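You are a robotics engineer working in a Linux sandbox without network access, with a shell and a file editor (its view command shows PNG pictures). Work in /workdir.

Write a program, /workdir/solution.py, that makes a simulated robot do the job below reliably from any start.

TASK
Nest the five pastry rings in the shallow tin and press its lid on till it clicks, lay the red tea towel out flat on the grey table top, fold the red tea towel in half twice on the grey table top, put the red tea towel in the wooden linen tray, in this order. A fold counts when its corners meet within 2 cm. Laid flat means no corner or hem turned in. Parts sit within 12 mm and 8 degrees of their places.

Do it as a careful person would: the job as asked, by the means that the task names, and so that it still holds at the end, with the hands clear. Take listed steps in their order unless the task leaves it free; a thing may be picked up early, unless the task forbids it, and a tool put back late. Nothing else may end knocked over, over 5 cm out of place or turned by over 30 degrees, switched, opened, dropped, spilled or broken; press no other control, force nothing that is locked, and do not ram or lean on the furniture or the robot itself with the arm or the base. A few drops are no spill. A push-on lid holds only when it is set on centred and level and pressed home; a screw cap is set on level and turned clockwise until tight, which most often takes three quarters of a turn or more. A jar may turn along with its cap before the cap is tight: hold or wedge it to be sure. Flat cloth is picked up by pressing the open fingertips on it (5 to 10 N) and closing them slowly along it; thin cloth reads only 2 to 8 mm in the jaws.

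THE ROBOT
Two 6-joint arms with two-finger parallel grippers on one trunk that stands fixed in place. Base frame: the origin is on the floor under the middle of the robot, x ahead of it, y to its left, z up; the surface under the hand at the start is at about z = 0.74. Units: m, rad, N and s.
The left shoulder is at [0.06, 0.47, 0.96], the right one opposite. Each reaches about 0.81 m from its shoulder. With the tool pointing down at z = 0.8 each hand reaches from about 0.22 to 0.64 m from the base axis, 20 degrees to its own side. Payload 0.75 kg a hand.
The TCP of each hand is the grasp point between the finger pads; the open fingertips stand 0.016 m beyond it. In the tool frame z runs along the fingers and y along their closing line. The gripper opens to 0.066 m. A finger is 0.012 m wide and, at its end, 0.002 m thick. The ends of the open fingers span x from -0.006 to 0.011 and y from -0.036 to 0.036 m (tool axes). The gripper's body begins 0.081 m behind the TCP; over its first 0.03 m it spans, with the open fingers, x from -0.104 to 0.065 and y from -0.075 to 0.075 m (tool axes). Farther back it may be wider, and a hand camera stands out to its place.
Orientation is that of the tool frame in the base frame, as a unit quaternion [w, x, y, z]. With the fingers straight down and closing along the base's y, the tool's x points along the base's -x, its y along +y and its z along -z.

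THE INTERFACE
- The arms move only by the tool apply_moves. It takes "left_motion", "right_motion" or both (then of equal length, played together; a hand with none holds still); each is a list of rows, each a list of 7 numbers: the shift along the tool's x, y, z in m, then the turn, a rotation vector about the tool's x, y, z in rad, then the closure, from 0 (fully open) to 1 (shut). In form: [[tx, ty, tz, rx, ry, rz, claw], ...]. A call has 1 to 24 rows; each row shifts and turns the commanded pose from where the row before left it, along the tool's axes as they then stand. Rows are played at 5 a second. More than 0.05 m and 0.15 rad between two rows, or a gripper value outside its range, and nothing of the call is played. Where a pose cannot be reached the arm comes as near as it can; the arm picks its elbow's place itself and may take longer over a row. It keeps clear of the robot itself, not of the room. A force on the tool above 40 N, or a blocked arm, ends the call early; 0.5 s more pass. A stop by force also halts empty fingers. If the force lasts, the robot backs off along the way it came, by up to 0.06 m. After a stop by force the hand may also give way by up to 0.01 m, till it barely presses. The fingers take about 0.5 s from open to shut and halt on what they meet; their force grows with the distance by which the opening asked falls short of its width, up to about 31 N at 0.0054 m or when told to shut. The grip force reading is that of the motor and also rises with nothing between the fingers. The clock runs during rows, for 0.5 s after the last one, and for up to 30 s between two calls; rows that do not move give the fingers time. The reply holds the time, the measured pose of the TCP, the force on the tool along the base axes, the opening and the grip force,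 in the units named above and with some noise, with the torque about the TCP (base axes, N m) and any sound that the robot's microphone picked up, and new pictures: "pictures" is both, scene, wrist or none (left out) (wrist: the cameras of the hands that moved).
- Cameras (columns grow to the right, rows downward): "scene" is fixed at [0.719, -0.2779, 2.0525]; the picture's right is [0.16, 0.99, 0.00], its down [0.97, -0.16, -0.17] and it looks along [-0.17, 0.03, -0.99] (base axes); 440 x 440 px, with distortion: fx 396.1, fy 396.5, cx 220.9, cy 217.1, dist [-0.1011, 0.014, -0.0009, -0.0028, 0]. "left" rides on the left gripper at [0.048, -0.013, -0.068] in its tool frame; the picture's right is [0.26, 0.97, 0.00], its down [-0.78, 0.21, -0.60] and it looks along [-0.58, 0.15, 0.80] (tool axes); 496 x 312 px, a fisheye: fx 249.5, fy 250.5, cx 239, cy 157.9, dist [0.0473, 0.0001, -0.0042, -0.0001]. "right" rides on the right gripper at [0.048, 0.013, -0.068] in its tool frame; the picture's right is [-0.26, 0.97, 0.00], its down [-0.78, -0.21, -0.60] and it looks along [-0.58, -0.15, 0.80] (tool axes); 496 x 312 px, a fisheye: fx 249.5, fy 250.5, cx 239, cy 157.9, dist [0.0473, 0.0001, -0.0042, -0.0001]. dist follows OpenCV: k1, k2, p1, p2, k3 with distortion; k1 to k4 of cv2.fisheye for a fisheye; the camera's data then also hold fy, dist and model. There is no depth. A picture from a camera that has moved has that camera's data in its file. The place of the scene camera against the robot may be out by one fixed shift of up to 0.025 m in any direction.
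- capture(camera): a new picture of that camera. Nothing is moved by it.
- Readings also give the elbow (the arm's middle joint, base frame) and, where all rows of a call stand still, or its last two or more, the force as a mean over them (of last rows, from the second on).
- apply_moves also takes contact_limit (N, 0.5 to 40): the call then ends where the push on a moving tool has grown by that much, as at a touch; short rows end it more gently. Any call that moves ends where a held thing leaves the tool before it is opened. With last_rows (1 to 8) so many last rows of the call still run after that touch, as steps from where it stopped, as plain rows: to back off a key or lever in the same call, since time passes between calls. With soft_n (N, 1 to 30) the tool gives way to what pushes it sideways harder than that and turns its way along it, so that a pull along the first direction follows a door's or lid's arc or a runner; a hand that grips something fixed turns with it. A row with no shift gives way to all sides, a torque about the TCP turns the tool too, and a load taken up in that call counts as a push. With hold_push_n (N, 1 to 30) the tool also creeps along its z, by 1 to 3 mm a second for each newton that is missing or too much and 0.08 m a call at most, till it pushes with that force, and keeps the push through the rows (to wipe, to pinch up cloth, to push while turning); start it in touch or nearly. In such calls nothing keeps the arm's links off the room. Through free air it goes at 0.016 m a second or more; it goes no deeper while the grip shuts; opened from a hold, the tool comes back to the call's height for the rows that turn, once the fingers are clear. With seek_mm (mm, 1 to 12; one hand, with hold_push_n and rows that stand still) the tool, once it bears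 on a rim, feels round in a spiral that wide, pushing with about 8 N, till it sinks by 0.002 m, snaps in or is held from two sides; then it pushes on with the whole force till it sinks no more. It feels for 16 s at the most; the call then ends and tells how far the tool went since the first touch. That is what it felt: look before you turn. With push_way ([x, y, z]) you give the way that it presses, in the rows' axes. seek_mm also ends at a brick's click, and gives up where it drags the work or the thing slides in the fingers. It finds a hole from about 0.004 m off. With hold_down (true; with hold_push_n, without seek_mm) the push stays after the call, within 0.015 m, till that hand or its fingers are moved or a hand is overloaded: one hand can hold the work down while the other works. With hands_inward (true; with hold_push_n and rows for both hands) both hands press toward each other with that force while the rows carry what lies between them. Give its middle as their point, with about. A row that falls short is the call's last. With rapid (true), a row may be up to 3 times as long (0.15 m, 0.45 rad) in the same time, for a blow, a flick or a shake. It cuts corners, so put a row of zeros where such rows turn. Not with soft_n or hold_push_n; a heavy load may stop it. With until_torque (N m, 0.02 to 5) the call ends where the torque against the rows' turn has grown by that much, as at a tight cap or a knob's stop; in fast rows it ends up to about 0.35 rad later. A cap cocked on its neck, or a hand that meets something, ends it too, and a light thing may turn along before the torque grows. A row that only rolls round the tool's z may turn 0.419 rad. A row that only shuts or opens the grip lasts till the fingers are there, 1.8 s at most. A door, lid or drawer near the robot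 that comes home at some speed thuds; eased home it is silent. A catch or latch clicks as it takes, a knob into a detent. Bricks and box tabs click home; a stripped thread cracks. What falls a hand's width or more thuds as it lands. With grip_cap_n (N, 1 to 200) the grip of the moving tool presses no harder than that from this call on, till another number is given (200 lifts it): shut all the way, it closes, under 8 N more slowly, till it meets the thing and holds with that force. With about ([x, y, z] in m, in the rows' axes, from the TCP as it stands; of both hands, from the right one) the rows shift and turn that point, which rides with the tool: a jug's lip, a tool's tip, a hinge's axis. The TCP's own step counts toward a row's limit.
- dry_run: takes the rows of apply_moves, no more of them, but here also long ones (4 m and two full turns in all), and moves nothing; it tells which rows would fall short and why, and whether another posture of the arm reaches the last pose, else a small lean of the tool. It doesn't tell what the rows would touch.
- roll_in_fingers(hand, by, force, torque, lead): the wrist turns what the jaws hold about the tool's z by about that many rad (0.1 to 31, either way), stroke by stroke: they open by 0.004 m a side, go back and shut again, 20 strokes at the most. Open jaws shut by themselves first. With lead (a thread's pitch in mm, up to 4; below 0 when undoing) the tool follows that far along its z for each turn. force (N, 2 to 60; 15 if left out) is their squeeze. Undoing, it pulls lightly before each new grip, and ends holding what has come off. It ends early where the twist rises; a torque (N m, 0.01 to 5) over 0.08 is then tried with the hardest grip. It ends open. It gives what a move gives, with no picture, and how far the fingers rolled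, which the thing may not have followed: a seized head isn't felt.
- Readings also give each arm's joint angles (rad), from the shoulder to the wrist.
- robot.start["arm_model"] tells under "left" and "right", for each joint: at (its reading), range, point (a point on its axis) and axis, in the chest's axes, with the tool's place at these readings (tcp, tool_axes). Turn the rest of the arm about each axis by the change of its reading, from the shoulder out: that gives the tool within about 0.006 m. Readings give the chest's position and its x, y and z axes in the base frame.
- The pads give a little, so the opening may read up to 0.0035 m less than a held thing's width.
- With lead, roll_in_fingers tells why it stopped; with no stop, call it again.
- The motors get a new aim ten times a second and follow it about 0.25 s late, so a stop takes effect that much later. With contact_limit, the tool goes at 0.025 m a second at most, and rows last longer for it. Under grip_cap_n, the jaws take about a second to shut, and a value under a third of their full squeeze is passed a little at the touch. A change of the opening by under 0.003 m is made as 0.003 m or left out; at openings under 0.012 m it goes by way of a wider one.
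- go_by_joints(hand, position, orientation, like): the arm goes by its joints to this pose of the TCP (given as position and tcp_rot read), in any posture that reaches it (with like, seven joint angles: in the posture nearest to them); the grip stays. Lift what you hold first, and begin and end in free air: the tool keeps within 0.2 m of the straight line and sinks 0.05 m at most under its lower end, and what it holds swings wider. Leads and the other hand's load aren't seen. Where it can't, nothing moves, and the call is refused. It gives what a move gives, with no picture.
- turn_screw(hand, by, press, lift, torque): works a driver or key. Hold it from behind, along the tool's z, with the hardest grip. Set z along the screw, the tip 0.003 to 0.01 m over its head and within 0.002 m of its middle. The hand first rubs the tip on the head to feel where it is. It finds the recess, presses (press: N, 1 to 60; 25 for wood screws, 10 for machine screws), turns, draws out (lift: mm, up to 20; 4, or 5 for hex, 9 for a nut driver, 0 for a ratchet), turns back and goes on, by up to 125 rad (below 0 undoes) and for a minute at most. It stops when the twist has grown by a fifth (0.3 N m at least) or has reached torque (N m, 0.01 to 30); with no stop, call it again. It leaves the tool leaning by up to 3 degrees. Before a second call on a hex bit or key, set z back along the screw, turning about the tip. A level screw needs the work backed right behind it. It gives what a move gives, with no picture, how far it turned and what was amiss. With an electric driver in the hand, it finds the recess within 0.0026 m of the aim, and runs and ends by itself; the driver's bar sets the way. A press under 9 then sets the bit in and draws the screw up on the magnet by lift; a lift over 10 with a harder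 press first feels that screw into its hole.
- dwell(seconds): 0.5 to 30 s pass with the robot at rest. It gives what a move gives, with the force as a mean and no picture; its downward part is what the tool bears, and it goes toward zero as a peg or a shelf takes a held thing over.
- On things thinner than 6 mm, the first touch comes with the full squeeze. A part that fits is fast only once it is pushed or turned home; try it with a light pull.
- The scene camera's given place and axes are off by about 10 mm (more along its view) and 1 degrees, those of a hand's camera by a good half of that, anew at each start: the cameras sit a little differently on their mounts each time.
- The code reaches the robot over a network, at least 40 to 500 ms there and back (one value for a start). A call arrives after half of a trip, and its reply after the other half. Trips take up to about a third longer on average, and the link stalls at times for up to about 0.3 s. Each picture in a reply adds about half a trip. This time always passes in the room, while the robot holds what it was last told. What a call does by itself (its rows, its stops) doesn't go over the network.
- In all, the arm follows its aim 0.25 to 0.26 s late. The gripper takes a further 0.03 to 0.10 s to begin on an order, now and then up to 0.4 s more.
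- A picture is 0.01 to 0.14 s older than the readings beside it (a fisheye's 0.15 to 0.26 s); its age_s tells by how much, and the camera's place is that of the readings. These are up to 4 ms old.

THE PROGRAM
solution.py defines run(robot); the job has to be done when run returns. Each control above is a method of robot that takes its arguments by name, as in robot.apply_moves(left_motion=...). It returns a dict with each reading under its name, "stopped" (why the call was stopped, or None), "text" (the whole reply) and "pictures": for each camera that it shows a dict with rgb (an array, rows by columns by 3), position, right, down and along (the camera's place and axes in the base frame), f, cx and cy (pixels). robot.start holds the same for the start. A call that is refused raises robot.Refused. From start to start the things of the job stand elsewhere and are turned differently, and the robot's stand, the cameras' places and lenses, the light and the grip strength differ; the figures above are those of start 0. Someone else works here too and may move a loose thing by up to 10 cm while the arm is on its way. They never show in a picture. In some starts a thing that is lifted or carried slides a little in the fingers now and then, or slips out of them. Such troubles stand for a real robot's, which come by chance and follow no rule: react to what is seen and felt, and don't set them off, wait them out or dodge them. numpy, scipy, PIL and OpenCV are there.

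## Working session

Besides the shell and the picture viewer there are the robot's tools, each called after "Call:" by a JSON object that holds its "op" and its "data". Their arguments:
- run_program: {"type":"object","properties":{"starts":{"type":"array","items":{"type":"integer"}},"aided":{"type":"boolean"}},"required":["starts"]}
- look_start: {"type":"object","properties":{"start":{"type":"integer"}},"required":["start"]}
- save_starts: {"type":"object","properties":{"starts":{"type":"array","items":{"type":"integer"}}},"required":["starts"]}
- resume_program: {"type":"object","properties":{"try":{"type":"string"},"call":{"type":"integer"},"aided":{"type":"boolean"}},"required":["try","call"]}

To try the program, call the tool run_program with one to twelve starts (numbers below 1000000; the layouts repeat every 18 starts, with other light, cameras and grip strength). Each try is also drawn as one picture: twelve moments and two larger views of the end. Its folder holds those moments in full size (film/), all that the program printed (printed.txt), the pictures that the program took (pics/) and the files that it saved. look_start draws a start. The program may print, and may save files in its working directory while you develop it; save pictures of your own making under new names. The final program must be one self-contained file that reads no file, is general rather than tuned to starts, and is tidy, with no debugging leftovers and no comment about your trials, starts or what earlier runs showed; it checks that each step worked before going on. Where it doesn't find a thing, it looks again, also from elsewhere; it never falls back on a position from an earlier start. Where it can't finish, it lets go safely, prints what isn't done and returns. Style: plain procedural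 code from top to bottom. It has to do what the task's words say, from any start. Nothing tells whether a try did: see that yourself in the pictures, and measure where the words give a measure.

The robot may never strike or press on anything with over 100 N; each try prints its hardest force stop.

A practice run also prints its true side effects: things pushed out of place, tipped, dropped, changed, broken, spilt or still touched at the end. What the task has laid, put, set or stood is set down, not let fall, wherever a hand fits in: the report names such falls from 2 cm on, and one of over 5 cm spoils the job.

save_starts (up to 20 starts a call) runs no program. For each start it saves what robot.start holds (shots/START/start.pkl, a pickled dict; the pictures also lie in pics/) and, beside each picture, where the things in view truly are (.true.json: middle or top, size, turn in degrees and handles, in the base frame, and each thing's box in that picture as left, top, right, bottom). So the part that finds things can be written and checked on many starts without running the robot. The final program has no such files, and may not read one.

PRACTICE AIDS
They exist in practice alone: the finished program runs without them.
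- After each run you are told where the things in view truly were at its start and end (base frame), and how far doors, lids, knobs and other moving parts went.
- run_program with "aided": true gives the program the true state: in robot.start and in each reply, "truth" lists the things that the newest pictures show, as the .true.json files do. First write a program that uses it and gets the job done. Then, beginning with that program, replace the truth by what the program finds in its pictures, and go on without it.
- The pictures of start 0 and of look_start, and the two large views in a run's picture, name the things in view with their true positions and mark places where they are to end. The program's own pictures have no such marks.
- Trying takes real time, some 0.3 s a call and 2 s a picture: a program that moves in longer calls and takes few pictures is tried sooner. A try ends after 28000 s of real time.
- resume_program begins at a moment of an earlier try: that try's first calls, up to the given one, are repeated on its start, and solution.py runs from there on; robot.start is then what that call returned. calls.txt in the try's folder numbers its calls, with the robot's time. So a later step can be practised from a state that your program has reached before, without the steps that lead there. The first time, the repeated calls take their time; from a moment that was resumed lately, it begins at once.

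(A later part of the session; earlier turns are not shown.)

```bash
cd /workdir && for s in 40 41 43 44; do echo "== $s"; grep -v -e scrape\  -e 'File\|\^\^\|^ ' -e tray -e lane runs/070_start$s/out.txt | sed 's/np.float64//g; s/array//g' | cut -c1-220; done
```

```text
== 40
[72.7] corners {'left': (([0.2271, 0.0278]), -48, (0.95)), 'right': (([ 0.227 , -0.2613]), 43, (0.96))}
[87.5] steps {'left': (0.4), 'right': (-0.1)} off [([ 5.7, -5.9, -3.7]), ([ 4.5,  4.4, -3.5])]
[94.3] pinched [('left', 0.0, 25.8), ('right', 0.0023, 32.6)]
[97.5] corners {'left': (([0.2232, 0.0289]), -45, (0.95))}
[110.9] steps {'left': (1.0)} off [([ 4. , -2.3, -3.6])]
[117.8] pinched [('left', 0.002, 31.9)]
[126.8] swung far 0.637 towel [[0.498, 0.015, 0.997], [0.512, -0.272, 1.01], [0.696, -0.29, 0.741], [0.785, 0.034, 0.741]] open 0.54 top 1.032
[139.9] spare 0.022 towel [[0.233, 0.054, 0.741], [0.234, -0.283, 0.741], [0.733, -0.3, 0.746], [0.737, 0.051, 0.741]] open 0.99 top 0.753
[166.4] flat near 0.237 towel [[0.232, 0.069, 0.741], [0.219, -0.28, 0.743], [0.732, -0.3, 0.746], [0.737, 0.051, 0.741]] open 0.99 top 0.747
[166.4] flat? [[0.231, 0.071], [0.221, -0.276], [0.729, -0.291], [0.731, 0.052]] sides [0.347 0.508 0.344 0.5  ] filled [1. 1. 1. 1.] area 0.99 scores [0.77 0.93 0.89 0.95]
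[166.4] MARK flat 166.4
[170.4] corners {'left': (([0.233 , 0.0711]), -45, (0.95)), 'right': (([ 0.2206, -0.2774]), 38, (0.97))}
[184.1] steps {'left': (-0.6), 'right': (-0.3)} off [([ 4.6, -7.4, -4.8]), ([ 1.9,  2.2, -3.5])]
[190.7] pinched [('left', 0.0, 26.1), ('right', 0.002, 33.0)]
[194.2] corners {'left': (([0.2266, 0.0602]), -49, (0.93))}
[207.2] steps {'left': (0.3)} off [([ 2.7, -2.9, -3.4])]
[214.7] a move fell short: stopped in row 5 (left hand): the held thing left the tool; the commanded pose is now the measured one
[214.7] pinched [('left', 0.0, 25.6)]
[218.8] corners {'left': (([0.2158, 0.0602]), -40, (0.8))}
[232.0] corners {'left': (([0.2202, 0.0603]), -46, (0.91))}
[244.4] steps {'left': (-0.5)} off [([ 0.7, -5.2, -2.9])]
[251.3] pinched [('left', 0.002, 33.0)]
[259.1] hang A-D [-3, -38, 433] B-C [-28, 1, 450] C [283, -268, 769] D [251, 81, 783] top 1.246 open 0.11 spread 558
[265.5] near A-D [44, -31, 94] B-C [51, 8, 92] C [295, -277, 741] D [295, 76, 743] top 0.866 open 0.48 spread 360
[265.5] below {'left': (([0.2945, 0.0748, 0.743 ]), (-44.43431785567347), (0.8228559971641901)), 'right': (([ 0.2969, -0.2727,  0.743 ]), (38.567801262588844), (0.6506086176041812))}
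[269.0] over A-D [14, -12, 19] B-C [25, 26, 19] C [295, -277, 741] D [295, 76, 743] top 0.787 open 0.48 spread 353
[273.0] fold 1 A-D [6, -6, 2] B-C [0, 8, 2] C [293, -276, 741] D [294, 76, 741] top 0.776 open 0.48 spread 352
[276.4] MARK fold1 276.4
[279.4] a move fell short: stopped in row 11 (right hand): the arm was blocked (hand on the other arm); the commanded pose is now the measured one
[279.4] corners 2 {'left': (([0.5042, 0.0738, 0.748 ]), (-131.22313825000415), (0.73987422140672)), 'right': (([0.3005, 0.0939, 0.743 ]), (-82.74626355943983), (0.5774032989121861))}
[283.5] a move fell short: stopped in row 7 (right hand): the arm was blocked; the commanded pose is now the measured one
[285.8] a move fell short: stopped in row 9 (right hand): the arm was blocked (hand on the other arm); the commanded pose is now the measured one
[293.3] steps {'left': (0.1), 'right': (-4.1)} off [([-0. , -7.4,  9.1]), ([4. , 4. , 6.1])]
[302.4] scraped [('left', 0.0, 26.0), ('right', 0.0023, 19.8)]
[302.4] scraped A-D [-7, 0, 27] B-C [-1, 8, 2] C [294, -276, 741] D [295, 59, 744] top 0.779 open 0.47 spread 336
[302.4] half 0.0883351647081672
[306.1] a move fell short: ['row 14 (row 14: the arm would meet the other arm; short by 0.018 m and 0.017 rad)']
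[306.1] econd_fold
<run_path>.Trouble: the towel slipped out of the fingers

[306.1] saved state at call 159 clock 306.1
== 41
[74.7] corners {'left': (([0.2287, 0.0546]), -48, (0.94)), 'right': (([ 0.2251, -0.225 ]), 43, (0.96))}
[88.3] steps {'left': (0.4), 'right': (0.2)} off [([ 3.4, -4.9, -0.9]), ([ 3.6,  3.6, -1.6])]
[95.2] pinched [('left', 0.0, 25.7), ('right', 0.002, 32.5)]
[98.6] corners {'left': (([0.2266, 0.0483]), -46, (0.94))}
[110.2] steps {'left': (-0.1)} off [([ 1.9, -2.2, -0.8])]
[117.6] pinched [('left', 0.0022, 26.8)]
[126.7] swung far 0.645 towel [[0.521, 0.06, 1.005], [0.517, -0.237, 1.001], [0.784, -0.223, 0.744], [0.754, 0.126, 0.745]] open 0.55 top 1.025
[138.7] spare 0.014 towel [[0.234, 0.092, 0.741], [0.252, -0.246, 0.741], [0.754, -0.226, 0.744], [0.738, 0.125, 0.745]] open 1.0 top 0.75
[163.4] flat near 0.245 towel [[0.233, 0.102, 0.741], [0.243, -0.244, 0.744], [0.754, -0.226, 0.744], [0.738, 0.125, 0.745]] open 1.0 top 0.748
[163.4] flat? [[0.235, 0.099], [0.245, -0.248], [0.759, -0.231], [0.753, 0.121]] sides [0.347 0.514 0.353 0.518] filled [1. 1. 1. 1.] area 1.01 scores [0.93 0.93 0.94 0.94]
[163.4] MARK flat 163.4
[167.4] corners {'left': (([0.2368, 0.1012]), -38, (0.95)), 'right': (([ 0.2455, -0.247 ]), 45, (0.97))}
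[181.1] steps {'left': (-0.0), 'right': (0.1)} off [([ 3.8, -4.3, -1.4]), ([ 6.8,  6.3, -1.8])]
[188.4] pinched [('left', 0.0, 25.7), ('right', 0.0025, 33.1)]
[192.1] corners {'left': (([0.2216, 0.0878]), -43, (0.95))}
[203.1] steps {'left': (0.2)} off [([ 3.1, -3.7, -0.3])]
[209.7] pinched [('left', 0.002, 32.8)]
[217.2] hang A-D [-7, -26, 438] B-C [-45, 15, 449] C [295, -245, 769] D [255, 98, 774] top 1.244 open 0.11 spread 552
[223.5] near A-D [38, -23, 93] B-C [43, 21, 91] C [297, -249, 741] D [296, 103, 741] top 0.858 open 0.48 spread 352
[223.5] below {'left': (([0.2975, 0.0977, 0.743 ]), (-33.311648114006424), (0.7373430877186035)), 'right': (([ 0.3   , -0.2514,  0.743 ]), (42.84832715556204), (0.8515347337910495))}
[226.7] over A-D [12, -17, 21] B-C [18, 27, 17] C [297, -249, 741] D [296, 103, 741] top 0.784 open 0.48 spread 352
[230.8] fold 1 A-D [8, -8, 4] B-C [13, 14, 2] C [297, -249, 741] D [296, 103, 741] top 0.774 open 0.48 spread 352
[234.2] MARK fold1 234.2
[237.2] a move fell short: stopped in row 10 (right hand): the arm was blocked (hand on the other arm); the commanded pose is now the measured one
[237.2] corners 2 {'left': (([0.5191, 0.0943, 0.748 ]), (-135.10196795266555), (0.9633834981413318)), 'right': (([0.2998, 0.0964, 0.743 ]), (-52.3651555901166), (0.5996946738465063))}
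[240.9] a move fell short: stopped in row 6 (right hand): the arm was blocked (hand on the other arm); the commanded pose is now the measured one
[243.0] a move fell short: stopped in row 8 (right hand): the arm was blocked (hand on the other arm); the commanded pose is now the measured one
[245.0] a move fell short: stopped in row 8 (right hand): the arm was blocked (hand on the other arm); the commanded pose is now the measured one
[247.5] a move fell short: stopped in row 10 (right hand): the arm was blocked; the commanded pose is now the measured one
[250.7] steps {'left': (-1.2), 'right': (-2.1)} off [([17.2, 24.9, 11. ]), ([ 95.7, -77.1,   0.6])]
[261.5] scraped [('left', 0.0, 24.8), ('right', 0.0, 25.6)]
[261.5] scraped A-D [-15, -16, 0] B-C [15, 11, 2] C [295, -240, 741] D [363, 101, 741] top 0.773 open 0.48 spread 348
[261.5] half 0.06784571777740352
[264.9] a move fell short: ['row 12 (row 12: the arm would meet the other arm; short by 0.006 m and 0.052 rad)']
[264.9] econd_fold
<run_path>.Trouble: the towel slipped out of the fingers

[264.9] saved state at call 136 clock 264.9
== 43
[70.3] corners {'left': (([0.2238, 0.0028]), -32, (0.97)), 'right': (([ 0.2931, -0.2559]), 45, (0.65))}
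[85.0] steps {'left': (1.3), 'right': (0.5)} off [([ 3.3, -6.3,  0.9]), ([7.2, 6.8, 0.6])]
[90.3] a move fell short: stopped in row 5 (left hand): the held thing left the tool; the commanded pose is now the measured one
[90.3] pinched [('left', 0.0, 25.3), ('right', 0.002, 32.9)]
[94.9] corners {'left': (([0.2191, 0.0003]), -29, (0.95))}
[105.1] a move fell short: ["row 1 (row 1: the arm would meet the robot's body; short by 0.0 m and 0.052 rad)"]
[107.7] steps {'left': (0.4)} off [([ 1. , -3.1,  1.9])]
[115.2] pinched [('left', 0.0019, 33.1)]
[124.5] swung far 0.627 towel [[0.506, 0.021, 0.981], [0.492, -0.298, 0.998], [0.766, -0.319, 0.743], [0.776, 0.032, 0.741]] open 0.58 top 1.018
[138.8] spare 0.016 towel [[0.223, 0.041, 0.741], [0.22, -0.296, 0.741], [0.725, -0.299, 0.743], [0.723, 0.053, 0.741]] open 0.99 top 0.753
[161.8] flat near 0.227 towel [[0.216, 0.048, 0.741], [0.215, -0.299, 0.742], [0.725, -0.299, 0.743], [0.723, 0.053, 0.741]] open 1.0 top 0.746
[161.8] flat? [[0.216, 0.05], [0.221, -0.296], [0.737, -0.29], [0.735, 0.066]] sides [0.346 0.516 0.356 0.52 ] filled [1. 1. 1. 1.] area 1.03 scores [0.91 0.96 0.93 0.92]
[161.8] MARK flat 161.8
[166.0] corners {'left': (([0.2162, 0.05  ]), -37, (0.95)), 'right': (([ 0.2214, -0.2957]), 45, (0.97))}
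[177.7] corners {'left': (([0.2192, 0.0466]), -38, (0.95)), 'right': (([ 0.2213, -0.2938]), 44, (0.97))}
[191.9] steps {'left': (0.1), 'right': (1.3)} off [([ 1.9, -4.2,  1.7]), ([0.3, 0.2, 1.1])]
[199.9] pinched [('left', 0.0019, 33.9), ('right', 0.002, 32.4)]
[207.7] hang A-D [-12, -35, 440] B-C [-46, -4, 457] C [293, -286, 757] D [271, 60, 772] top 1.234 open 0.11 spread 564
[214.1] near A-D [37, -36, 89] B-C [47, -5, 85] C [287, -288, 741] D [303, 63, 744] top 0.855 open 0.49 spread 367
[214.1] below {'left': (([0.3015, 0.0663, 0.743 ]), (-44.73258566269132), (0.865975891865644)), 'right': (([ 0.2925, -0.2851,  0.743 ]), (38.6681040015454), (0.6312859810096242))}
[217.7] over A-D [11, -9, 13] B-C [13, 20, 12] C [287, -288, 741] D [303, 64, 744] top 0.778 open 0.48 spread 352
[221.6] fold 1 A-D [7, -3, 1] B-C [-17, 16, 0] C [287, -288, 741] D [302, 64, 743] top 0.775 open 0.49 spread 352
[225.1] MARK fold1 225.1
[228.3] a move fell short: stopped in row 11 (right hand): the arm was blocked (hand on the other arm); the commanded pose is now the measured one
[228.3] corners 2 {'left': (([0.5279, 0.0529, 0.748 ]), (-142.12028328307113), (0.8778298991424401)), 'right': (([0.2913, 0.0597, 0.743 ]), (-43.66593702697555), (0.6857128558654205))}
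[237.7] a move fell short: stopped in row 6 (right hand): the arm was blocked (hand on the other arm); the commanded pose is now the measured one
[239.2] a move fell short: ['row 4 (row 4: joint 4 at its end (1 is at the shoulder); short by 0.017 m and 0.07 rad)']
[240.8] a move fell short: stopped in row 5 (right hand): the arm was blocked (hand on the other arm); the commanded pose is now the measured one
[242.5] a move fell short: ['row 5 (row 5: joint 4 at its end (1 is at the shoulder); short by 0.013 m and 0.07 rad)']
[243.4] a move fell short: ['row 1 (row 1: joint 4 at its end (1 is at the shoulder); short by 0.001 m and 0.052 rad)']
[247.7] steps {'left': (-3.0), 'right': (-10.6)} off [([30.3, 34.8, 25.6]), ([ 70.5, -64.1,   7. ])]
[256.2] a move fell short: ['row 3 (row 3: the arm would meet the other arm; short by 0.012 m and 0.087 rad)']
[256.2] scraped [('left', 0.0, 26.1), ('right', 0.0, 23.4)]
[256.2] scraped A-D [6, -3, 1] B-C [-17, 16, 0] C [287, -288, 741] D [302, 64, 743] top 0.774 open 0.48 spread 352
[256.2] half 0.06442901327748708
[257.6] a move fell short: ['row 2 (row 2: the arm would meet the other arm; short by 0.007 m and 0.07 rad)']
[257.6] econd_fold
<run_path>.Trouble: the towel slipped out of the fingers

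[257.6] saved state at call 122 clock 257.6
== 44
[80.4] corners {'left': (([0.2253, 0.0545]), -42, (0.96)), 'right': (([ 0.2249, -0.227 ]), 43, (0.97))}
[98.7] steps {'left': (0.3), 'right': (-0.0)} off [([ 3. , -4.7, -1.1]), ([2.6, 3.6, 0.6])]
[106.9] pinched [('left', 0.0, 25.5), ('right', 0.0021, 33.0)]
[110.5] corners {'left': (([0.2243, 0.0644]), -51, (0.88))}
[125.9] steps {'left': (0.3)} off [([ 2.4, -4.8, -0.7])]
[133.6] pinched [('left', 0.0019, 33.9)]
[143.5] swung far 0.650 towel [[0.528, 0.077, 1.002], [0.523, -0.232, 1.013], [0.785, -0.213, 0.744], [0.749, 0.135, 0.742]] open 0.52 top 1.032
[156.6] spare 0.018 towel [[0.234, 0.093, 0.741], [0.258, -0.241, 0.741], [0.763, -0.222, 0.744], [0.74, 0.129, 0.743]] open 0.99 top 0.751
[183.1] flat near 0.250 towel [[0.235, 0.107, 0.741], [0.249, -0.242, 0.744], [0.763, -0.222, 0.744], [0.74, 0.129, 0.743]] open 1.0 top 0.747
[183.1] flat? [[0.239, 0.103], [0.251, -0.244], [0.769, -0.226], [0.755, 0.125]] sides [0.348 0.518 0.351 0.517] filled [1. 1. 1. 1.] area 1.02 scores [0.9  0.91 0.93 0.94]
[183.1] MARK flat 183.1
[187.7] corners {'left': (([0.2414, 0.1065]), -40, (0.96)), 'right': (([ 0.2518, -0.2436]), 44, (0.97))}
[205.6] steps {'left': (0.1), 'right': (0.2)} off [([ 2.4, -3.4, -2. ]), ([ 4.5,  4.7, -0.4])]
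[213.2] pinched [('left', 0.0, 26.1), ('right', 0.0021, 33.0)]
[217.0] corners {'left': (([0.2262, 0.091 ]), -42, (0.95))}
[231.1] steps {'left': (0.3)} off [([ 2.9, -3.3, -1.3])]
[238.8] pinched [('left', 0.0, 26.0)]
[242.4] corners {'left': (([0.2212, 0.0889]), -41, (0.93))}
[255.8] steps {'left': (-0.3)} off [([ 2. , -3.3, -0.7])]
[263.6] pinched [('left', 0.0, 25.7)]
[267.2] corners {'left': (([0.2106, 0.0861]), -38, (0.8))}
[280.6] corners {'left': (([0.2276, 0.0871]), -41, (0.95))}
[294.3] steps {'left': (-0.1)} off [([ 3.1, -5.1, -1.8])]
[304.1] pinched [('left', 0.0022, 33.0)]
[311.8] hang A-D [-24, -56, 452] B-C [-48, -3, 463] C [299, -229, 753] D [274, 117, 771] top 1.243 open 0.11 spread 566
[318.8] near A-D [49, -53, 94] B-C [58, 7, 93] C [280, -237, 741] D [289, 115, 743] top 0.86 open 0.48 spread 360
[318.8] below {'left': (([0.2951, 0.113 , 0.743 ]), (-46.73819033333365), (0.9273137702724327)), 'right': (([ 0.2841, -0.2395,  0.743 ]), (41.91733452784643), (0.6666080276569749))}
[322.7] over A-D [20, -33, 19] B-C [18, 26, 17] C [280, -237, 741] D [289, 115, 743] top 0.784 open 0.48 spread 352
[327.7] fold 1 A-D [-23, -15, -2] B-C [7, 11, 3] C [280, -238, 741] D [289, 115, 743] top 0.769 open 0.51 spread 353
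[331.6] MARK fold1 331.6
[331.6] * up + across[h] + [goals[h]] * down for h in goals},
RuntimeError: time limit

[331.6] saved state at call 157 clock 331.6
```

View /workdir/runs/070_start43/film.png

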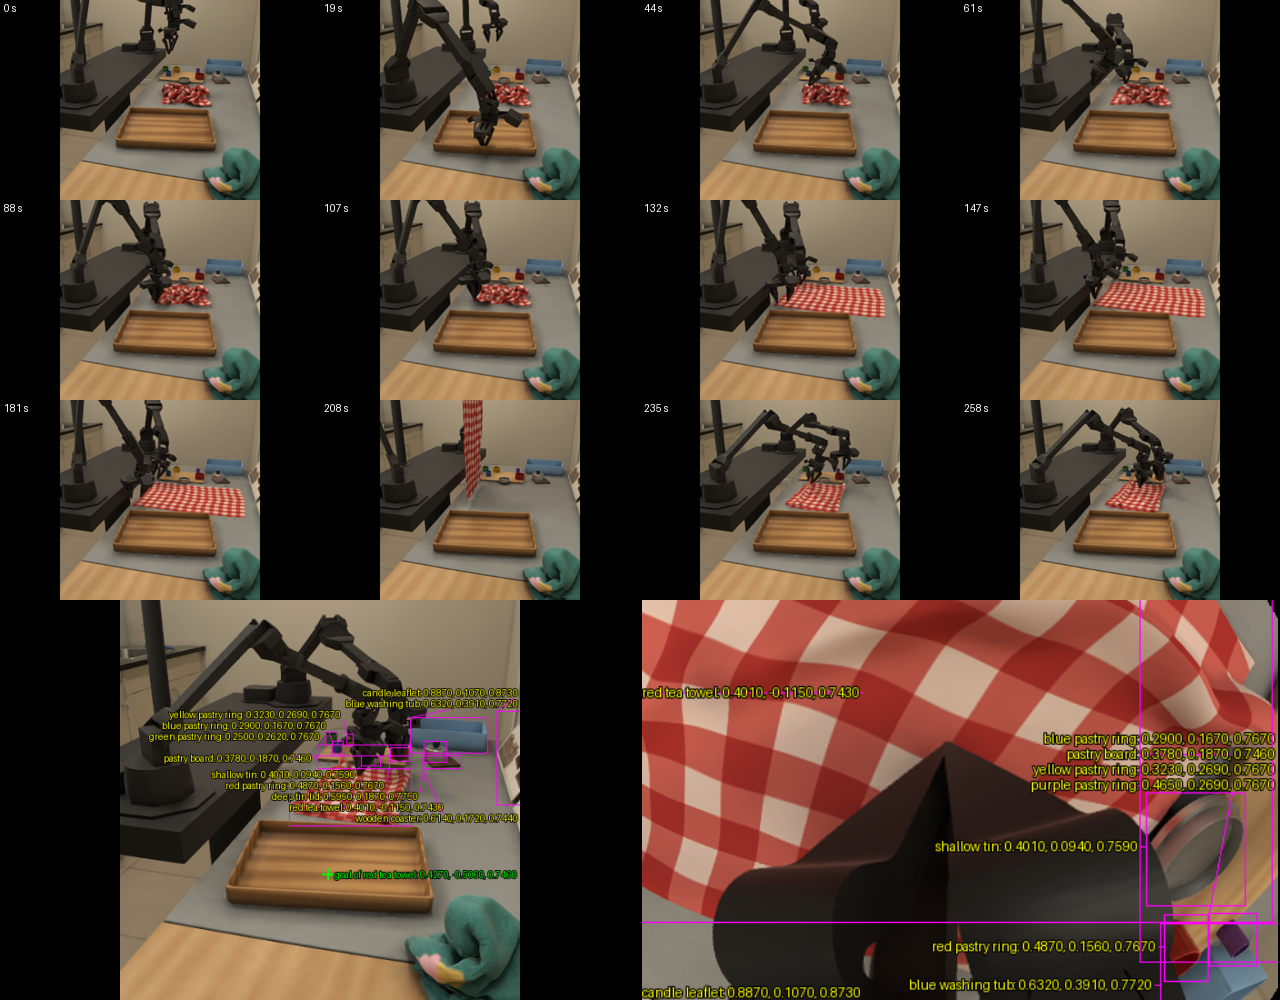

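```bash
cd /workdir && ls runs | sed -n '/^047/,/^063/p' | tr '\n' ' '; cat exp/e36.py; for d in runs/05[4-9]_* runs/06[0-2]_*; do echo "== $d"; sed 's/np.float64//g; s/array//g' $d/out.txt | grep -v '^ \|rock\|level' | cut -c1-170 | head -24; done
```

```text
047_start7 048_start7 049_start7 050_start7 051_start7 052_start7 053_start7 054_start7 055_start7 056_start7 057_start7 058_start7 059_start7 060_start7 061_start7 062_start7 063_start36 def flip_axes(h, p, yaw, roll):
    if h == 'left': return reaching_axes(h, p, yaw)
    return hand_axes(yaw, 0, roll)
def run(robot):
    rejoin(robot, '047_start7'); fresh(); n = variant()
    z = S['table'] = 0.742
    t = truth()['red tea towel']; c = np.array(t['own_corners'])
    travel({'left': [(np.array([0.48, 0.1, 0.9]), hand_axes(-45))], 'right': [(np.array([0.28, -0.05, 0.9]), hand_axes(-45))]})
    grips = {}; width = (0.056, 0.048, 0.056, 0.048)[n]
    for h, guess, inward, side in (('left', np.array([0.52, 0.05, z]), -135, 90), ('right', at_height(c[0], z), -45, 90)):
        corner, a, b, score = look_at_corner(h, guess, inward, side, z + (0.008 if h == 'left' else 0.003))
        d = (a + b) / 2
        inset = 0.003 if h == 'left' else -0.003
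        p = at_height(corner, z + 0.003) + (inset + width / 2) * level(d)
        grips[h] = (p, corner_axes(h, p, d, side), level(d))
    gather(grips, width, follow=1.25, force=10, favour=-0.0001); look('left'); look('right')
    c = pairs('pinched'); print(c[0] - tips('right'), c[3] - tips('right'))
    if min(gap(h) for h in HANDS) < 0.001: save(); savelog(); return
    X = {h: tips(h)[0] for h in HANDS}; print(X)
    def go(marks, **kw):
        ways = {h: [] for h in HANDS}
        for y, u, yl, yr, roll in marks:
            for h in HANDS:
                p = np.array([X[h], y, z + u]); ways[h].append((p, flip_axes(h, p, yl if h == 'left' else yr, roll)))
        print('slack', [round(min(slack(h, p - R @ PAD, R) for p, R in ways[h]), 2) for h in HANDS])
        go_tips(ways, **kw)
    go([(0.03, 0.1, -30, 20, 0), (0.04, 0.14, -15, 0, 0), (0.065, 0.14, -15, 0, 0)], speed=0.12)
    c = pairs('dragged'); print(c.tolist()); save('dragged')
    e = c[1:3, 1].mean() + 0.003
    roll = (40, 40, 0, 0)[n]; yaw = (0, 0, -45, -45)[n]
    go([(e + 0.2, 0.14, 0, 0, 0), (e + 0.14, 0.13, 0, yaw / 3, roll / 3), (e + 0.09, 0.1, 10, yaw * 2 / 3, roll * 2 / 3)], speed=0.12, rest=1)
    c = pairs('near'); look('left'); look('right')
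    X['right'] = c[1:3, 0].mean() + 0.006 + 0.032; 
    pr = np.array([X['right'], e + 0.033, z + 0.028]); pl = np.array([X['left'], e + 0.04, z + 0.05])
    go_tips({'left': [(pl + [0, 0.02, 0.02], reaching_axes('left', pl + [0, 0.02, 0.02], 20)), (pl, reaching_axes('left', pl, 20))], 'right': [(pr + [0, 0.015, 0.03], hand_axes(yaw, 0, roll)), (pr, hand_axes(yaw, 0, roll))]}, speed=0.08, rest=1)
    print('left', tips('left') - pl, degrees_between(tool('left')[1][:, 2], -UP), 'right z', tool('right')[1][:, 2])
    c = pairs('over'); print(c.tolist()); look('left'); look('right')
    jaws({h: 0.05 for h in HANDS}, rows=3)
    c = pairs('open'); look('left'); look('right')
    travel({h: [(tool(h)[0] + 0.03 * UP - 0.05 * tool(h)[1][:, 2], tool(h)[1])] for h in HANDS}, speed=0.12)
    c = pairs('fold 2'); print(c.tolist(), spread(c)); look('left'); look('right'); snap()
    save(); savelog()
== runs/054_start7
[307.2] rejoined at 307.2 307.2
[307.2] variant 0
[313.0] corner (([0.527 , 0.0516, 0.75  ]), (-182.2491795346225), (-90.01172197693202), (0.9131015494753749))
[313.0] corner axes left [0.5075 0.0329 0.745 ] -136 15 0.1
[317.5] corner (([0.2803, 0.057 , 0.745 ]), (-98.34508645164885), (0.04695827738571151), (0.9377858737456816))
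[317.5] corner axes right [0.298  0.0366 0.745 ] -49 0 0.16
[339.7] shut left 0.0034 6.4 inner finger moved -1.4
[339.7] shut right 0.0038 6.6 inner finger moved 0.2
[345.5] pinched A-D [-23.  -4.  18.] B-C [2. 5. 2.] C [ 0.275 -0.293  0.741] D [0.317 0.02  0.783] top 0.817 open 0.48 mid [0.4, -0.127] gaps [0.0025, 0.0029]
[345.5] [-0.0246 -0.0073  0.0144] [-0.0016 -0.0033 -0.0036]
[345.5] 0.08953858836142482
[345.5] least slack [(0.12), (0.15)]
[356.4] carried [([-0.002, -0.003,  0.001]), ([-0.002,  0.001, -0.002])] [0.0025, 0.0027]
[356.4] hang A-D [  9. -20.  19.] B-C [5. 5. 2.] C [ 0.316 -0.251  0.765] D [ 0.264 -0.221  1.067] top 1.101 open 0.09 mid [0.287, -0.129] gaps [0.0025, 0.0027]
[356.4] [[ 0.273 -0.241  1.086]
[356.4] saved hang at call 209 clock 356.4
[356.4] least slack [(0.1), (0.48)]
[360.7] half laid A-D [  9. -21.  20.] B-C [ 5. 16. -3.] C [ 0.319 -0.254  0.744] D [ 0.471 -0.221  0.897] top 0.926 open 0.29 mid [0.44, -0.131] gaps [0.0025, 0.0029]
[360.7] [[ 0.48  -0.242  0.917]
[360.7] least slack [(0.14), (0.72)]
[364.0] carried [([-0.003, -0.003,  0.001]), ([-0.   ,  0.004,  0.002])] [0.0025, 0.0029]
[364.0] near A-D [ 10. -20.  20.] B-C [ 6. 17. -3.] C [ 0.318 -0.255  0.744] D [ 0.395 -0.224  0.829] top 0.86 open 0.28 mid [0.416, -0.133] gaps [0.0025, 0.0029]
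[364.0] saved near at call 211 clock 364.0
[364.0] left bottom corner (([0.3063, 0.0003, 0.748 ]), (-91.33860295314571), (-2.1906780139370814), (0.7649268413285741))
== runs/055_start7
[307.2] rejoined at 307.2 307.2
[307.2] variant 1
[313.0] corner (([0.527 , 0.0516, 0.75  ]), (-182.2491795346225), (-90.01172197693202), (0.9131015494753749))
[313.0] corner axes left [0.5126 0.0377 0.745 ] -136 15 0.1
[317.6] corner (([0.2801, 0.0562, 0.745 ]), (-98.02096379795293), (1.6886782478622697), (0.935209118284022))
[317.6] corner axes right [0.2934 0.0413 0.745 ] -48 0 0.15
[340.0] shut left 0.0074 18.2 inner finger moved -3.1
[340.0] shut right 0.0032 8.0 inner finger moved -1.3
[345.9] pinched A-D [-18.  -7.   1.] B-C [2. 4. 2.] C [ 0.277 -0.287  0.741] D [0.303 0.019 0.793] top 0.81 open 0.48 mid [0.402, -0.123] gaps [0.007, 0.0025]
[345.9] [-0.0269 -0.0144  0.0114] [-0.0089 -0.0074  0.0104]
[345.9] 0.0980876516436094
[345.9] least slack [(0.11), (0.15)]
[356.9] carried [([0.001, 0.   , 0.003]), ([ 0.   , -0.002, -0.002])] [0.0029, 0.0025]
[356.9] hang A-D [16. -3. -1.] B-C [ 1. -3.  1.] C [ 0.299 -0.211  0.741] D [ 0.273 -0.231  1.082] top 1.096 open 0.09 mid [0.274, -0.113] gaps [0.0029, 0.0025]
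[356.9] [[ 0.289 -0.234  1.081]
[356.9] saved hang at call 209 clock 356.9
[356.9] least slack [(0.1), (0.48)]
[361.1] half laid A-D [17. -5. -1.] B-C [ 5. -6.  3.] C [ 0.326 -0.206  0.741] D [ 0.478 -0.232  0.908] top 0.923 open 0.28 mid [0.415, -0.113] gaps [0.0029, 0.0025]
[361.1] [[ 0.495 -0.237  0.907]
[361.1] least slack [(0.13), (0.63)]
[364.4] carried [([ 0.001, -0.002,  0.002]), ([-0.001,  0.001, -0.001])] [0.0029, 0.0025]
[364.4] near A-D [17. -4. -1.] B-C [ 6. -6.  2.] C [ 0.327 -0.205  0.741] D [ 0.409 -0.197  0.843] top 0.854 open 0.28 mid [0.398, -0.095] gaps [0.0029, 0.0025]
[364.4] saved near at call 211 clock 364.4
[364.4] left bottom corner (([0.3078, 0.0549, 0.748 ]), (-124.10774249095746), (-19.44094725617512), (0.7809728521367333))
== runs/056_start7
[307.2] rejoined at 307.2 307.2
[307.2] variant 0
[313.0] corner (([0.527 , 0.0514, 0.75  ]), (-182.0652774731303), (-90.00197379890824), (0.9193630893954355))
[313.0] corner axes left [0.5076 0.0327 0.745 ] -136 15 0.1
[317.6] corner (([0.2799, 0.0558, 0.745 ]), (-97.92788139228426), (1.6629349494028034), (0.9343719318135384))
[317.6] corner axes right [0.2933 0.041  0.745 ] -48 0 0.15
[337.2] shut left 0.0079 11.9 inner finger moved -5.3
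[337.2] shut right 0.0038 8.1 inner finger moved -2.5
[346.2] pinched A-D [ -5. -21.   5.] B-C [2. 4. 2.] C [ 0.273 -0.29   0.741] D [0.305 0.021 0.798] top 0.804 open 0.48 mid [0.397, -0.124] gaps [0.0027, 0.0025]
[346.2] [-0.0109 -0.0279  0.0155] [-0.0059 -0.0069  0.0105]
[346.2] 0.0929650630118552
[346.2] least slack [(0.13), (0.12)]
[350.6] a move fell short: out of reach
[350.6] carried [([ 0.223, -0.027, -0.023]), ([ 0.04 ,  0.169, -0.046])] [0.0027, 0.0025]
[350.6] hang A-D [ -6. -23.   3.] B-C [2. 2. 2.] C [ 0.387 -0.097  0.741] D [ 0.299 -0.06   1.066] top 1.094 open 0.11 mid [0.439, -0.076] gaps [0.0027, 0.0025]
[350.6] [[0.293, -0.083, 1.069], [0.389, -0.095, 0.743], [0.387, -0.097, 0.741], [0.299, -0.06, 1.066]]
[350.6] saved hang at call 208 clock 350.6
[350.6] least slack [(0.11), (0.4)]
== runs/057_start7
[307.2] rejoined at 307.2 307.2
[307.2] variant 1
[313.1] corner (([0.5271, 0.0514, 0.75  ]), (-182.43211454108695), (-90.2101403606384), (0.9247528081526786))
[313.1] corner axes left [0.5076 0.0328 0.745 ] -136 15 0.1
[317.7] corner (([0.2798, 0.0563, 0.745 ]), (-97.85546074651307), (1.8297493375317682), (0.9336236938096042))
[317.7] corner axes right [0.2887 0.0374 0.745 ] -48 0 0.17
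[337.4] shut left 0.0025 24.7 inner finger moved -2.7
[337.4] shut right 0.0031 7.7 inner finger moved -3.4
[343.2] pinched A-D [-16. -14.   3.] B-C [2. 4. 2.] C [ 0.272 -0.288  0.741] D [0.307 0.024 0.794] top 0.812 open 0.48 mid [0.398, -0.124] gaps [0.0025, 0.0023]
[343.2] [-0.0147 -0.0136  0.0122] [0.0013 0.0004 0.0092]
[343.2] 0.09611266783069652
[343.2] least slack [(0.11), (0.12)]
[355.6] carried [([-0.   , -0.   ,  0.001]), ([-0.002,  0.   ,  0.   ])] [0.0025, 0.0023]
[355.6] hang A-D [ 14. -14.   4.] B-C [-10. -38.  36.] C [ 0.283 -0.203  0.763] D [ 0.262 -0.222  1.112] top 1.126 open 0.1 mid [0.28, -0.113] gaps [0.0025, 0.0023]
[355.6] [[0.276, -0.236, 1.116], [0.273, -0.241, 0.799], [0.283, -0.203, 0.763], [0.262, -0.222, 1.112]]
[355.6] saved hang at call 207 clock 355.6
[355.6] least slack [(0.11), (0.4)]
[360.1] half laid A-D [ 15. -15.   4.] B-C [ 58. -37.  12.] C [ 0.304 -0.197  0.742] D [ 0.534 -0.223  0.868] top 0.882 open 0.34 mid [0.484, -0.114] gaps [0.0025, 0.0023
[360.1] [[0.549, -0.238, 0.872], [0.362, -0.234, 0.754], [0.304, -0.197, 0.742], [0.534, -0.223, 0.868]]
[360.1] least slack [(0.12), (0.5)]
[363.6] carried [([-0.   , -0.002,  0.002]), ([-0.001,  0.002,  0.001])] [0.0025, 0.0023]
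[363.6] near A-D [ 15. -15.   5.] B-C [ 62. -32.   9.] C [ 0.312 -0.202  0.742] D [ 0.404 -0.193  0.842] top 0.856 open 0.28 mid [0.432, -0.096] gaps [0.0025, 0.0023]
[363.6] saved near at call 209 clock 363.6
[363.6] left bottom corner (([0.3688, 0.0345, 0.748 ]), (-142.45123154540323), (-42.160590165841874), (0.6231816187386182))
== runs/058_start7
[307.2] rejoined at 307.2 307.2
[307.2] variant 2
[313.0] corner (([0.527 , 0.0514, 0.75  ]), (-182.0652774731303), (-90.00197379890824), (0.9193630893954355))
[313.0] corner axes left [0.5076 0.0327 0.745 ] -136 15 0.1
[317.6] corner (([0.2799, 0.0558, 0.745 ]), (-97.92788139228426), (1.6629349494028034), (0.9343719318135384))
[317.6] corner axes right [0.2977 0.045  0.745 ] -48 0 0.12
[339.5] shut left 0.0049 5.7 inner finger moved -4.0
[339.5] shut right 0.0025 24.8 inner finger moved -4.5
[345.5] pinched A-D [-13. -13.  16.] B-C [2. 5. 2.] C [ 0.275 -0.291  0.741] D [0.309 0.029 0.797] top 0.813 open 0.48 mid [0.398, -0.124] gaps [0.0025, 0.0023]
[345.5] [-0.0191 -0.0198  0.0254] [-0.0061 -0.0068  0.0094]
[345.5] 0.0939053553780184
[345.5] least slack [(0.11), (0.11)]
[350.0] a move fell short: out of reach
[350.0] carried [([ 0.228, -0.028, -0.048]), ([ 0.046,  0.169, -0.054])] [0.0025, 0.0023]
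[350.0] hang A-D [-16. -11.  15.] B-C [0. 4. 3.] C [ 0.352 -0.129  0.741] D [ 0.306 -0.06   1.058] top 1.073 open 0.12 mid [0.427, -0.083] gaps [0.0025, 0.0023]
[350.0] [[0.29, -0.071, 1.073], [0.352, -0.125, 0.744], [0.352, -0.129, 0.741], [0.306, -0.06, 1.058]]
[350.0] saved hang at call 208 clock 350.0
[350.0] least slack [(0.11), (0.4)]
== runs/059_start7
[307.2] rejoined at 307.2 307.2
[307.2] variant 0
[313.0] corner (([0.527 , 0.0514, 0.75  ]), (-182.0652774731303), (-90.00197379890824), (0.9193630893954355))
[313.0] corner axes left [0.504  0.0292 0.745 ] -136 15 0.1
[317.6] corner (([0.2799, 0.0559, 0.745 ]), (-98.02727347820414), (1.54927916147898), (0.9340675529612814))
[317.6] corner axes right [0.2972 0.0365 0.745 ] -48 0 0.16
[338.4] shut left 0.0029 10.6 inner finger moved -5.0
[338.4] shut right 0.0031 25.3 inner finger moved -0.3
[344.2] pinched A-D [-14.  -8.  19.] B-C [2. 4. 2.] C [ 0.271 -0.286  0.741] D [0.321 0.021 0.791] top 0.813 open 0.45 mid [0.397, -0.123] gaps [0.0022, 0.0031]
[344.2] [-0.0136 -0.0094  0.0246] [ 0.0004 -0.0014  0.0056]
[344.2] 0.08701044884563941
[344.2] least slack [(0.1), (0.12)]
[355.6] carried [([-0.002,  0.   , -0.002]), ([-0.002, -0.   , -0.002])] [0.0022, 0.0029]
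[355.6] hang A-D [  8. -10.  19.] B-C [ -1. -11.  17.] C [ 0.278 -0.224  0.795] D [ 0.263 -0.21   1.106] top 1.127 open 0.11 mid [0.282, -0.117] gaps [0.0022, 0.0029]
[355.6] [[ 0.0031 -0.0109  0.0249]
[355.6] saved state at call 208 clock 355.6
== runs/060_start7
[307.2] rejoined at 307.2 307.2
[307.2] variant 1
[312.9] corner (([0.527 , 0.0516, 0.75  ]), (-181.90472938043064), (-90.08847203751411), (0.9271693882380533))
[312.9] corner axes left [0.5015 0.0269 0.745 ] -136 15 0.1
[317.5] corner (([0.28  , 0.0562, 0.745 ]), (-98.09880828725352), (1.2763702842349471), (0.936149583169602))
[317.5] corner axes right [0.2996 0.0341 0.745 ] -48 0 0.17
[337.6] shut left 0.0029 11.6 inner finger moved -2.1
[337.6] shut right 0.0031 24.9 inner finger moved -3.5
[343.0] pinched A-D [ -9.  -7. -12.] B-C [2. 4. 2.] C [ 0.271 -0.289  0.741] D [0.321 0.015 0.793] top 0.814 open 0.46 mid [0.397, -0.126] gaps [0.0025, 0.0031]
[343.0] [-0.0103 -0.0098 -0.0034] [-0.0013 -0.0028  0.0086]
[343.0] 0.08318125761050188
[343.0] least slack [(0.11), (0.11)]
[347.0] a move fell short: ['row 7 (row 7: the arm would meet the other arm; short by 0.024 m and 0.035 rad)']
[347.0] carried [([ 0.208,  0.005, -0.101]), ([ 0.046,  0.161, -0.127])] [0.0025, 0.0031]
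[347.0] hang A-D [ -8.  -8. -13.] B-C [1. 5. 2.] C [ 0.321 -0.177  0.741] D [ 0.31  -0.047  0.984] top 1.025 open 0.2 mid [0.416, -0.087] gaps [0.0025, 0.0031]
[347.0] [[-0.0093 -0.0105 -0.0042]
[347.0] saved state at call 206 clock 347.0
== runs/061_start7
[307.2] rejoined at 307.2 307.2
[307.2] variant 0
[312.1] corner (([0.527 , 0.0511, 0.75  ]), (-182.23561535293825), (-90.06319791583064), (0.9035720425653397))
[312.1] corner axes left [0.5061 0.031  0.745 ] -136 15 0.1
[324.8] press left 324.8 at [0.5109 0.0272 0.764 ] err [ 5.2 -4.6  2.6] F [-6.2, 6.0, 13.1] gap 0.0479 0.0
[328.9] shut left 328.9 at [0.5129 0.0252 0.7643] err [ 7.2 -6.5  2.9] F [-3.5, 4.2, 12.9] gap 0.0027 25.0
[331.1] lifted left 331.1 at [0.5071 0.0298 0.7867] err [ 1.4 -1.9 25.3] F [13.4, -13.6, -4.4] gap 0.0025 24.8
[331.1] saved pinched at call 200 clock 331.1
[334.6] L at [0.45  0.02  0.892] A-D [ 4. -7.  0.] B-C [1. 4. 2.] C [ 0.304 -0.264  0.741] D [0.342 0.082 0.743] top 0.917 open 0.39 mid [0.408, -0.097] gaps [0.0025, 0.0
[334.6] [[-105.0, 57.0, -149.0], [-146.0, -278.0, -149.0], [-147.0, -282.0, -151.0], [-109.0, 64.0, -149.0]]
[334.6] slack 0.525786580589332
[343.6] L at [0.36  0.    0.982] A-D [-33.  38.  70.] B-C [-1.  4.  2.] C [ 0.302 -0.194  0.741] D [0.411 0.025 0.769] top 1.023 open 0.23 mid [0.365, -0.054] gaps [0.002
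[343.6] [[19.0, 65.0, -158.0], [-58.0, -188.0, -254.0], [-57.0, -192.0, -256.0], [52.0, 27.0, -228.0]]
[343.6] slack 0.525786580589332
[348.9] L at [0.33  0.    1.022] A-D [17. -3. 71.] B-C [-2.  4.  2.] C [ 0.284 -0.157  0.741] D [0.34  0.055 0.796] top 1.05 open 0.18 mid [0.338, -0.039] gaps [0.0025, 0
[348.9] [[28.0, 52.0, -156.0], [-47.0, -153.0, -280.0], [-45.0, -157.0, -282.0], [11.0, 55.0, -227.0]]
[348.9] slack 0.525786580589332
[354.1] L at [0.33  0.    1.072] A-D [80. 24. 68.] B-C [1. 4. 2.] C [ 0.272 -0.067  0.741] D [0.291 0.008 0.851] top 1.103 open 0.12 mid [0.343, -0.016] gaps [0.0025, 0.0
[354.1] [[41.0, 32.0, -159.0], [-57.0, -63.0, -335.0], [-58.0, -67.0, -337.0], [-39.0, 8.0, -227.0]]
[354.1] slack 0.5341757881443182
[359.7] L at [0.33  0.    1.142] A-D [89. 49. 57.] B-C [-10.   1.   4.] C [ 0.328 -0.055  0.766] D [ 0.281 -0.008  0.921] top 1.164 open 0.11 mid [0.347, -0.013] gaps [0.
[359.7] [[42.0, 40.0, -164.0], [-10.0, -55.0, -372.0], [-0.0, -56.0, -376.0], [-47.0, -9.0, -221.0]]
[359.7] slack 0.6279694968272812
[365.6] L at [0.33  0.    1.242] A-D [ 48. 124.  39.] B-C [-1. -5.  3.] C [ 0.369 -0.058  0.871] D [ 0.301 -0.049  1.025] top 1.261 open 0.11 mid [0.349, -0.006] gaps [0.
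== runs/062_start7
[307.2] rejoined at 307.2 307.2
[307.2] variant 0
[313.0] corner (([0.527, 0.052, 0.75 ]), (-180.10998729447886), (-89.96415846858058), (0.9169885899418))
[313.0] corner axes left [0.5051 0.0301 0.745 ] -135 15 0.1
[317.5] corner (([0.2799, 0.0559, 0.745 ]), (-97.95815880912745), (1.5822479573515997), (0.9346867622827673))
[317.5] corner axes right [0.2966 0.0372 0.745 ] -48 0 0.16
[337.5] shut left 0.0036 14.7 inner finger moved -4.6
[337.5] shut right 0.004 4.9 inner finger moved -0.6
[343.0] pinched A-D [-22.  -3.   7.] B-C [3. 4. 2.] C [ 0.271 -0.289  0.741] D [0.317 0.019 0.793] top 0.807 open 0.46 mid [0.398, -0.127] gaps [0.0032, 0.0025]
[343.0] [-0.0248 -0.0077  0.0139] [-0.0028 -0.0047  0.0069]
[343.0] {'left': (0.49534570836900976), 'right': (0.3198295514585501)}
[343.0] slack [(0.1), (-0.05)]
[347.8] dragged A-D [-20.  13.   7.] B-C [2. 4. 2.] C [ 0.3   -0.187  0.741] D [0.317 0.055 0.886] top 0.902 open 0.37 mid [0.415, -0.039] gaps [0.0032, 0.0023]
[347.8] [[0.297, 0.068, 0.893], [0.302, -0.183, 0.743], [0.3, -0.187, 0.741], [0.317, 0.055, 0.886]]
[347.8] saved dragged at call 206 clock 347.8
[347.8] slack [(0.14), (0.39)]
[351.6] near A-D [-22.   8.  11.] B-C [2. 4. 2.] C [ 0.301 -0.178  0.741] D [ 0.316 -0.099  0.85 ] top 0.861 open 0.26 mid [0.418, -0.092] gaps [0.0032, 0.0025]
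[356.2] left [ 0.0012 -0.0014  0.0021] 52.19219196040137 right z [ 0.0046  0.6482 -0.7615]
[356.2] over A-D [-23.   3.  12.] B-C [2. 2. 2.] C [ 0.3   -0.178  0.741] D [ 0.336 -0.157  0.777] top 0.806 open 0.24 mid [0.423, -0.116] gaps [0.0032, 0.0025]
[356.2] [[0.313, -0.154, 0.789], [0.302, -0.176, 0.743], [0.3, -0.178, 0.741], [0.336, -0.157, 0.777]]
[359.9] open A-D [-33. -39.  13.] B-C [3. 2. 2.] C [ 0.3   -0.178  0.741] D [ 0.353 -0.159  0.768] top 0.786 open 0.24 mid [0.423, -0.119] gaps [0.05, 0.0502]
[364.0] fold 2 A-D [   9. -115.   15.] B-C [2. 2. 2.] C [ 0.3   -0.178  0.741] D [ 0.315 -0.097  0.754] top 0.784 open 0.24 mid [0.423, -0.119] gaps [0.05, 0.0502]
[364.0] [[0.324, -0.212, 0.769], [0.302, -0.176, 0.743], [0.3, -0.178, 0.741], [0.315, -0.097, 0.754]] 0.116
[373.6] saved state at call 212 clock 373.6
```

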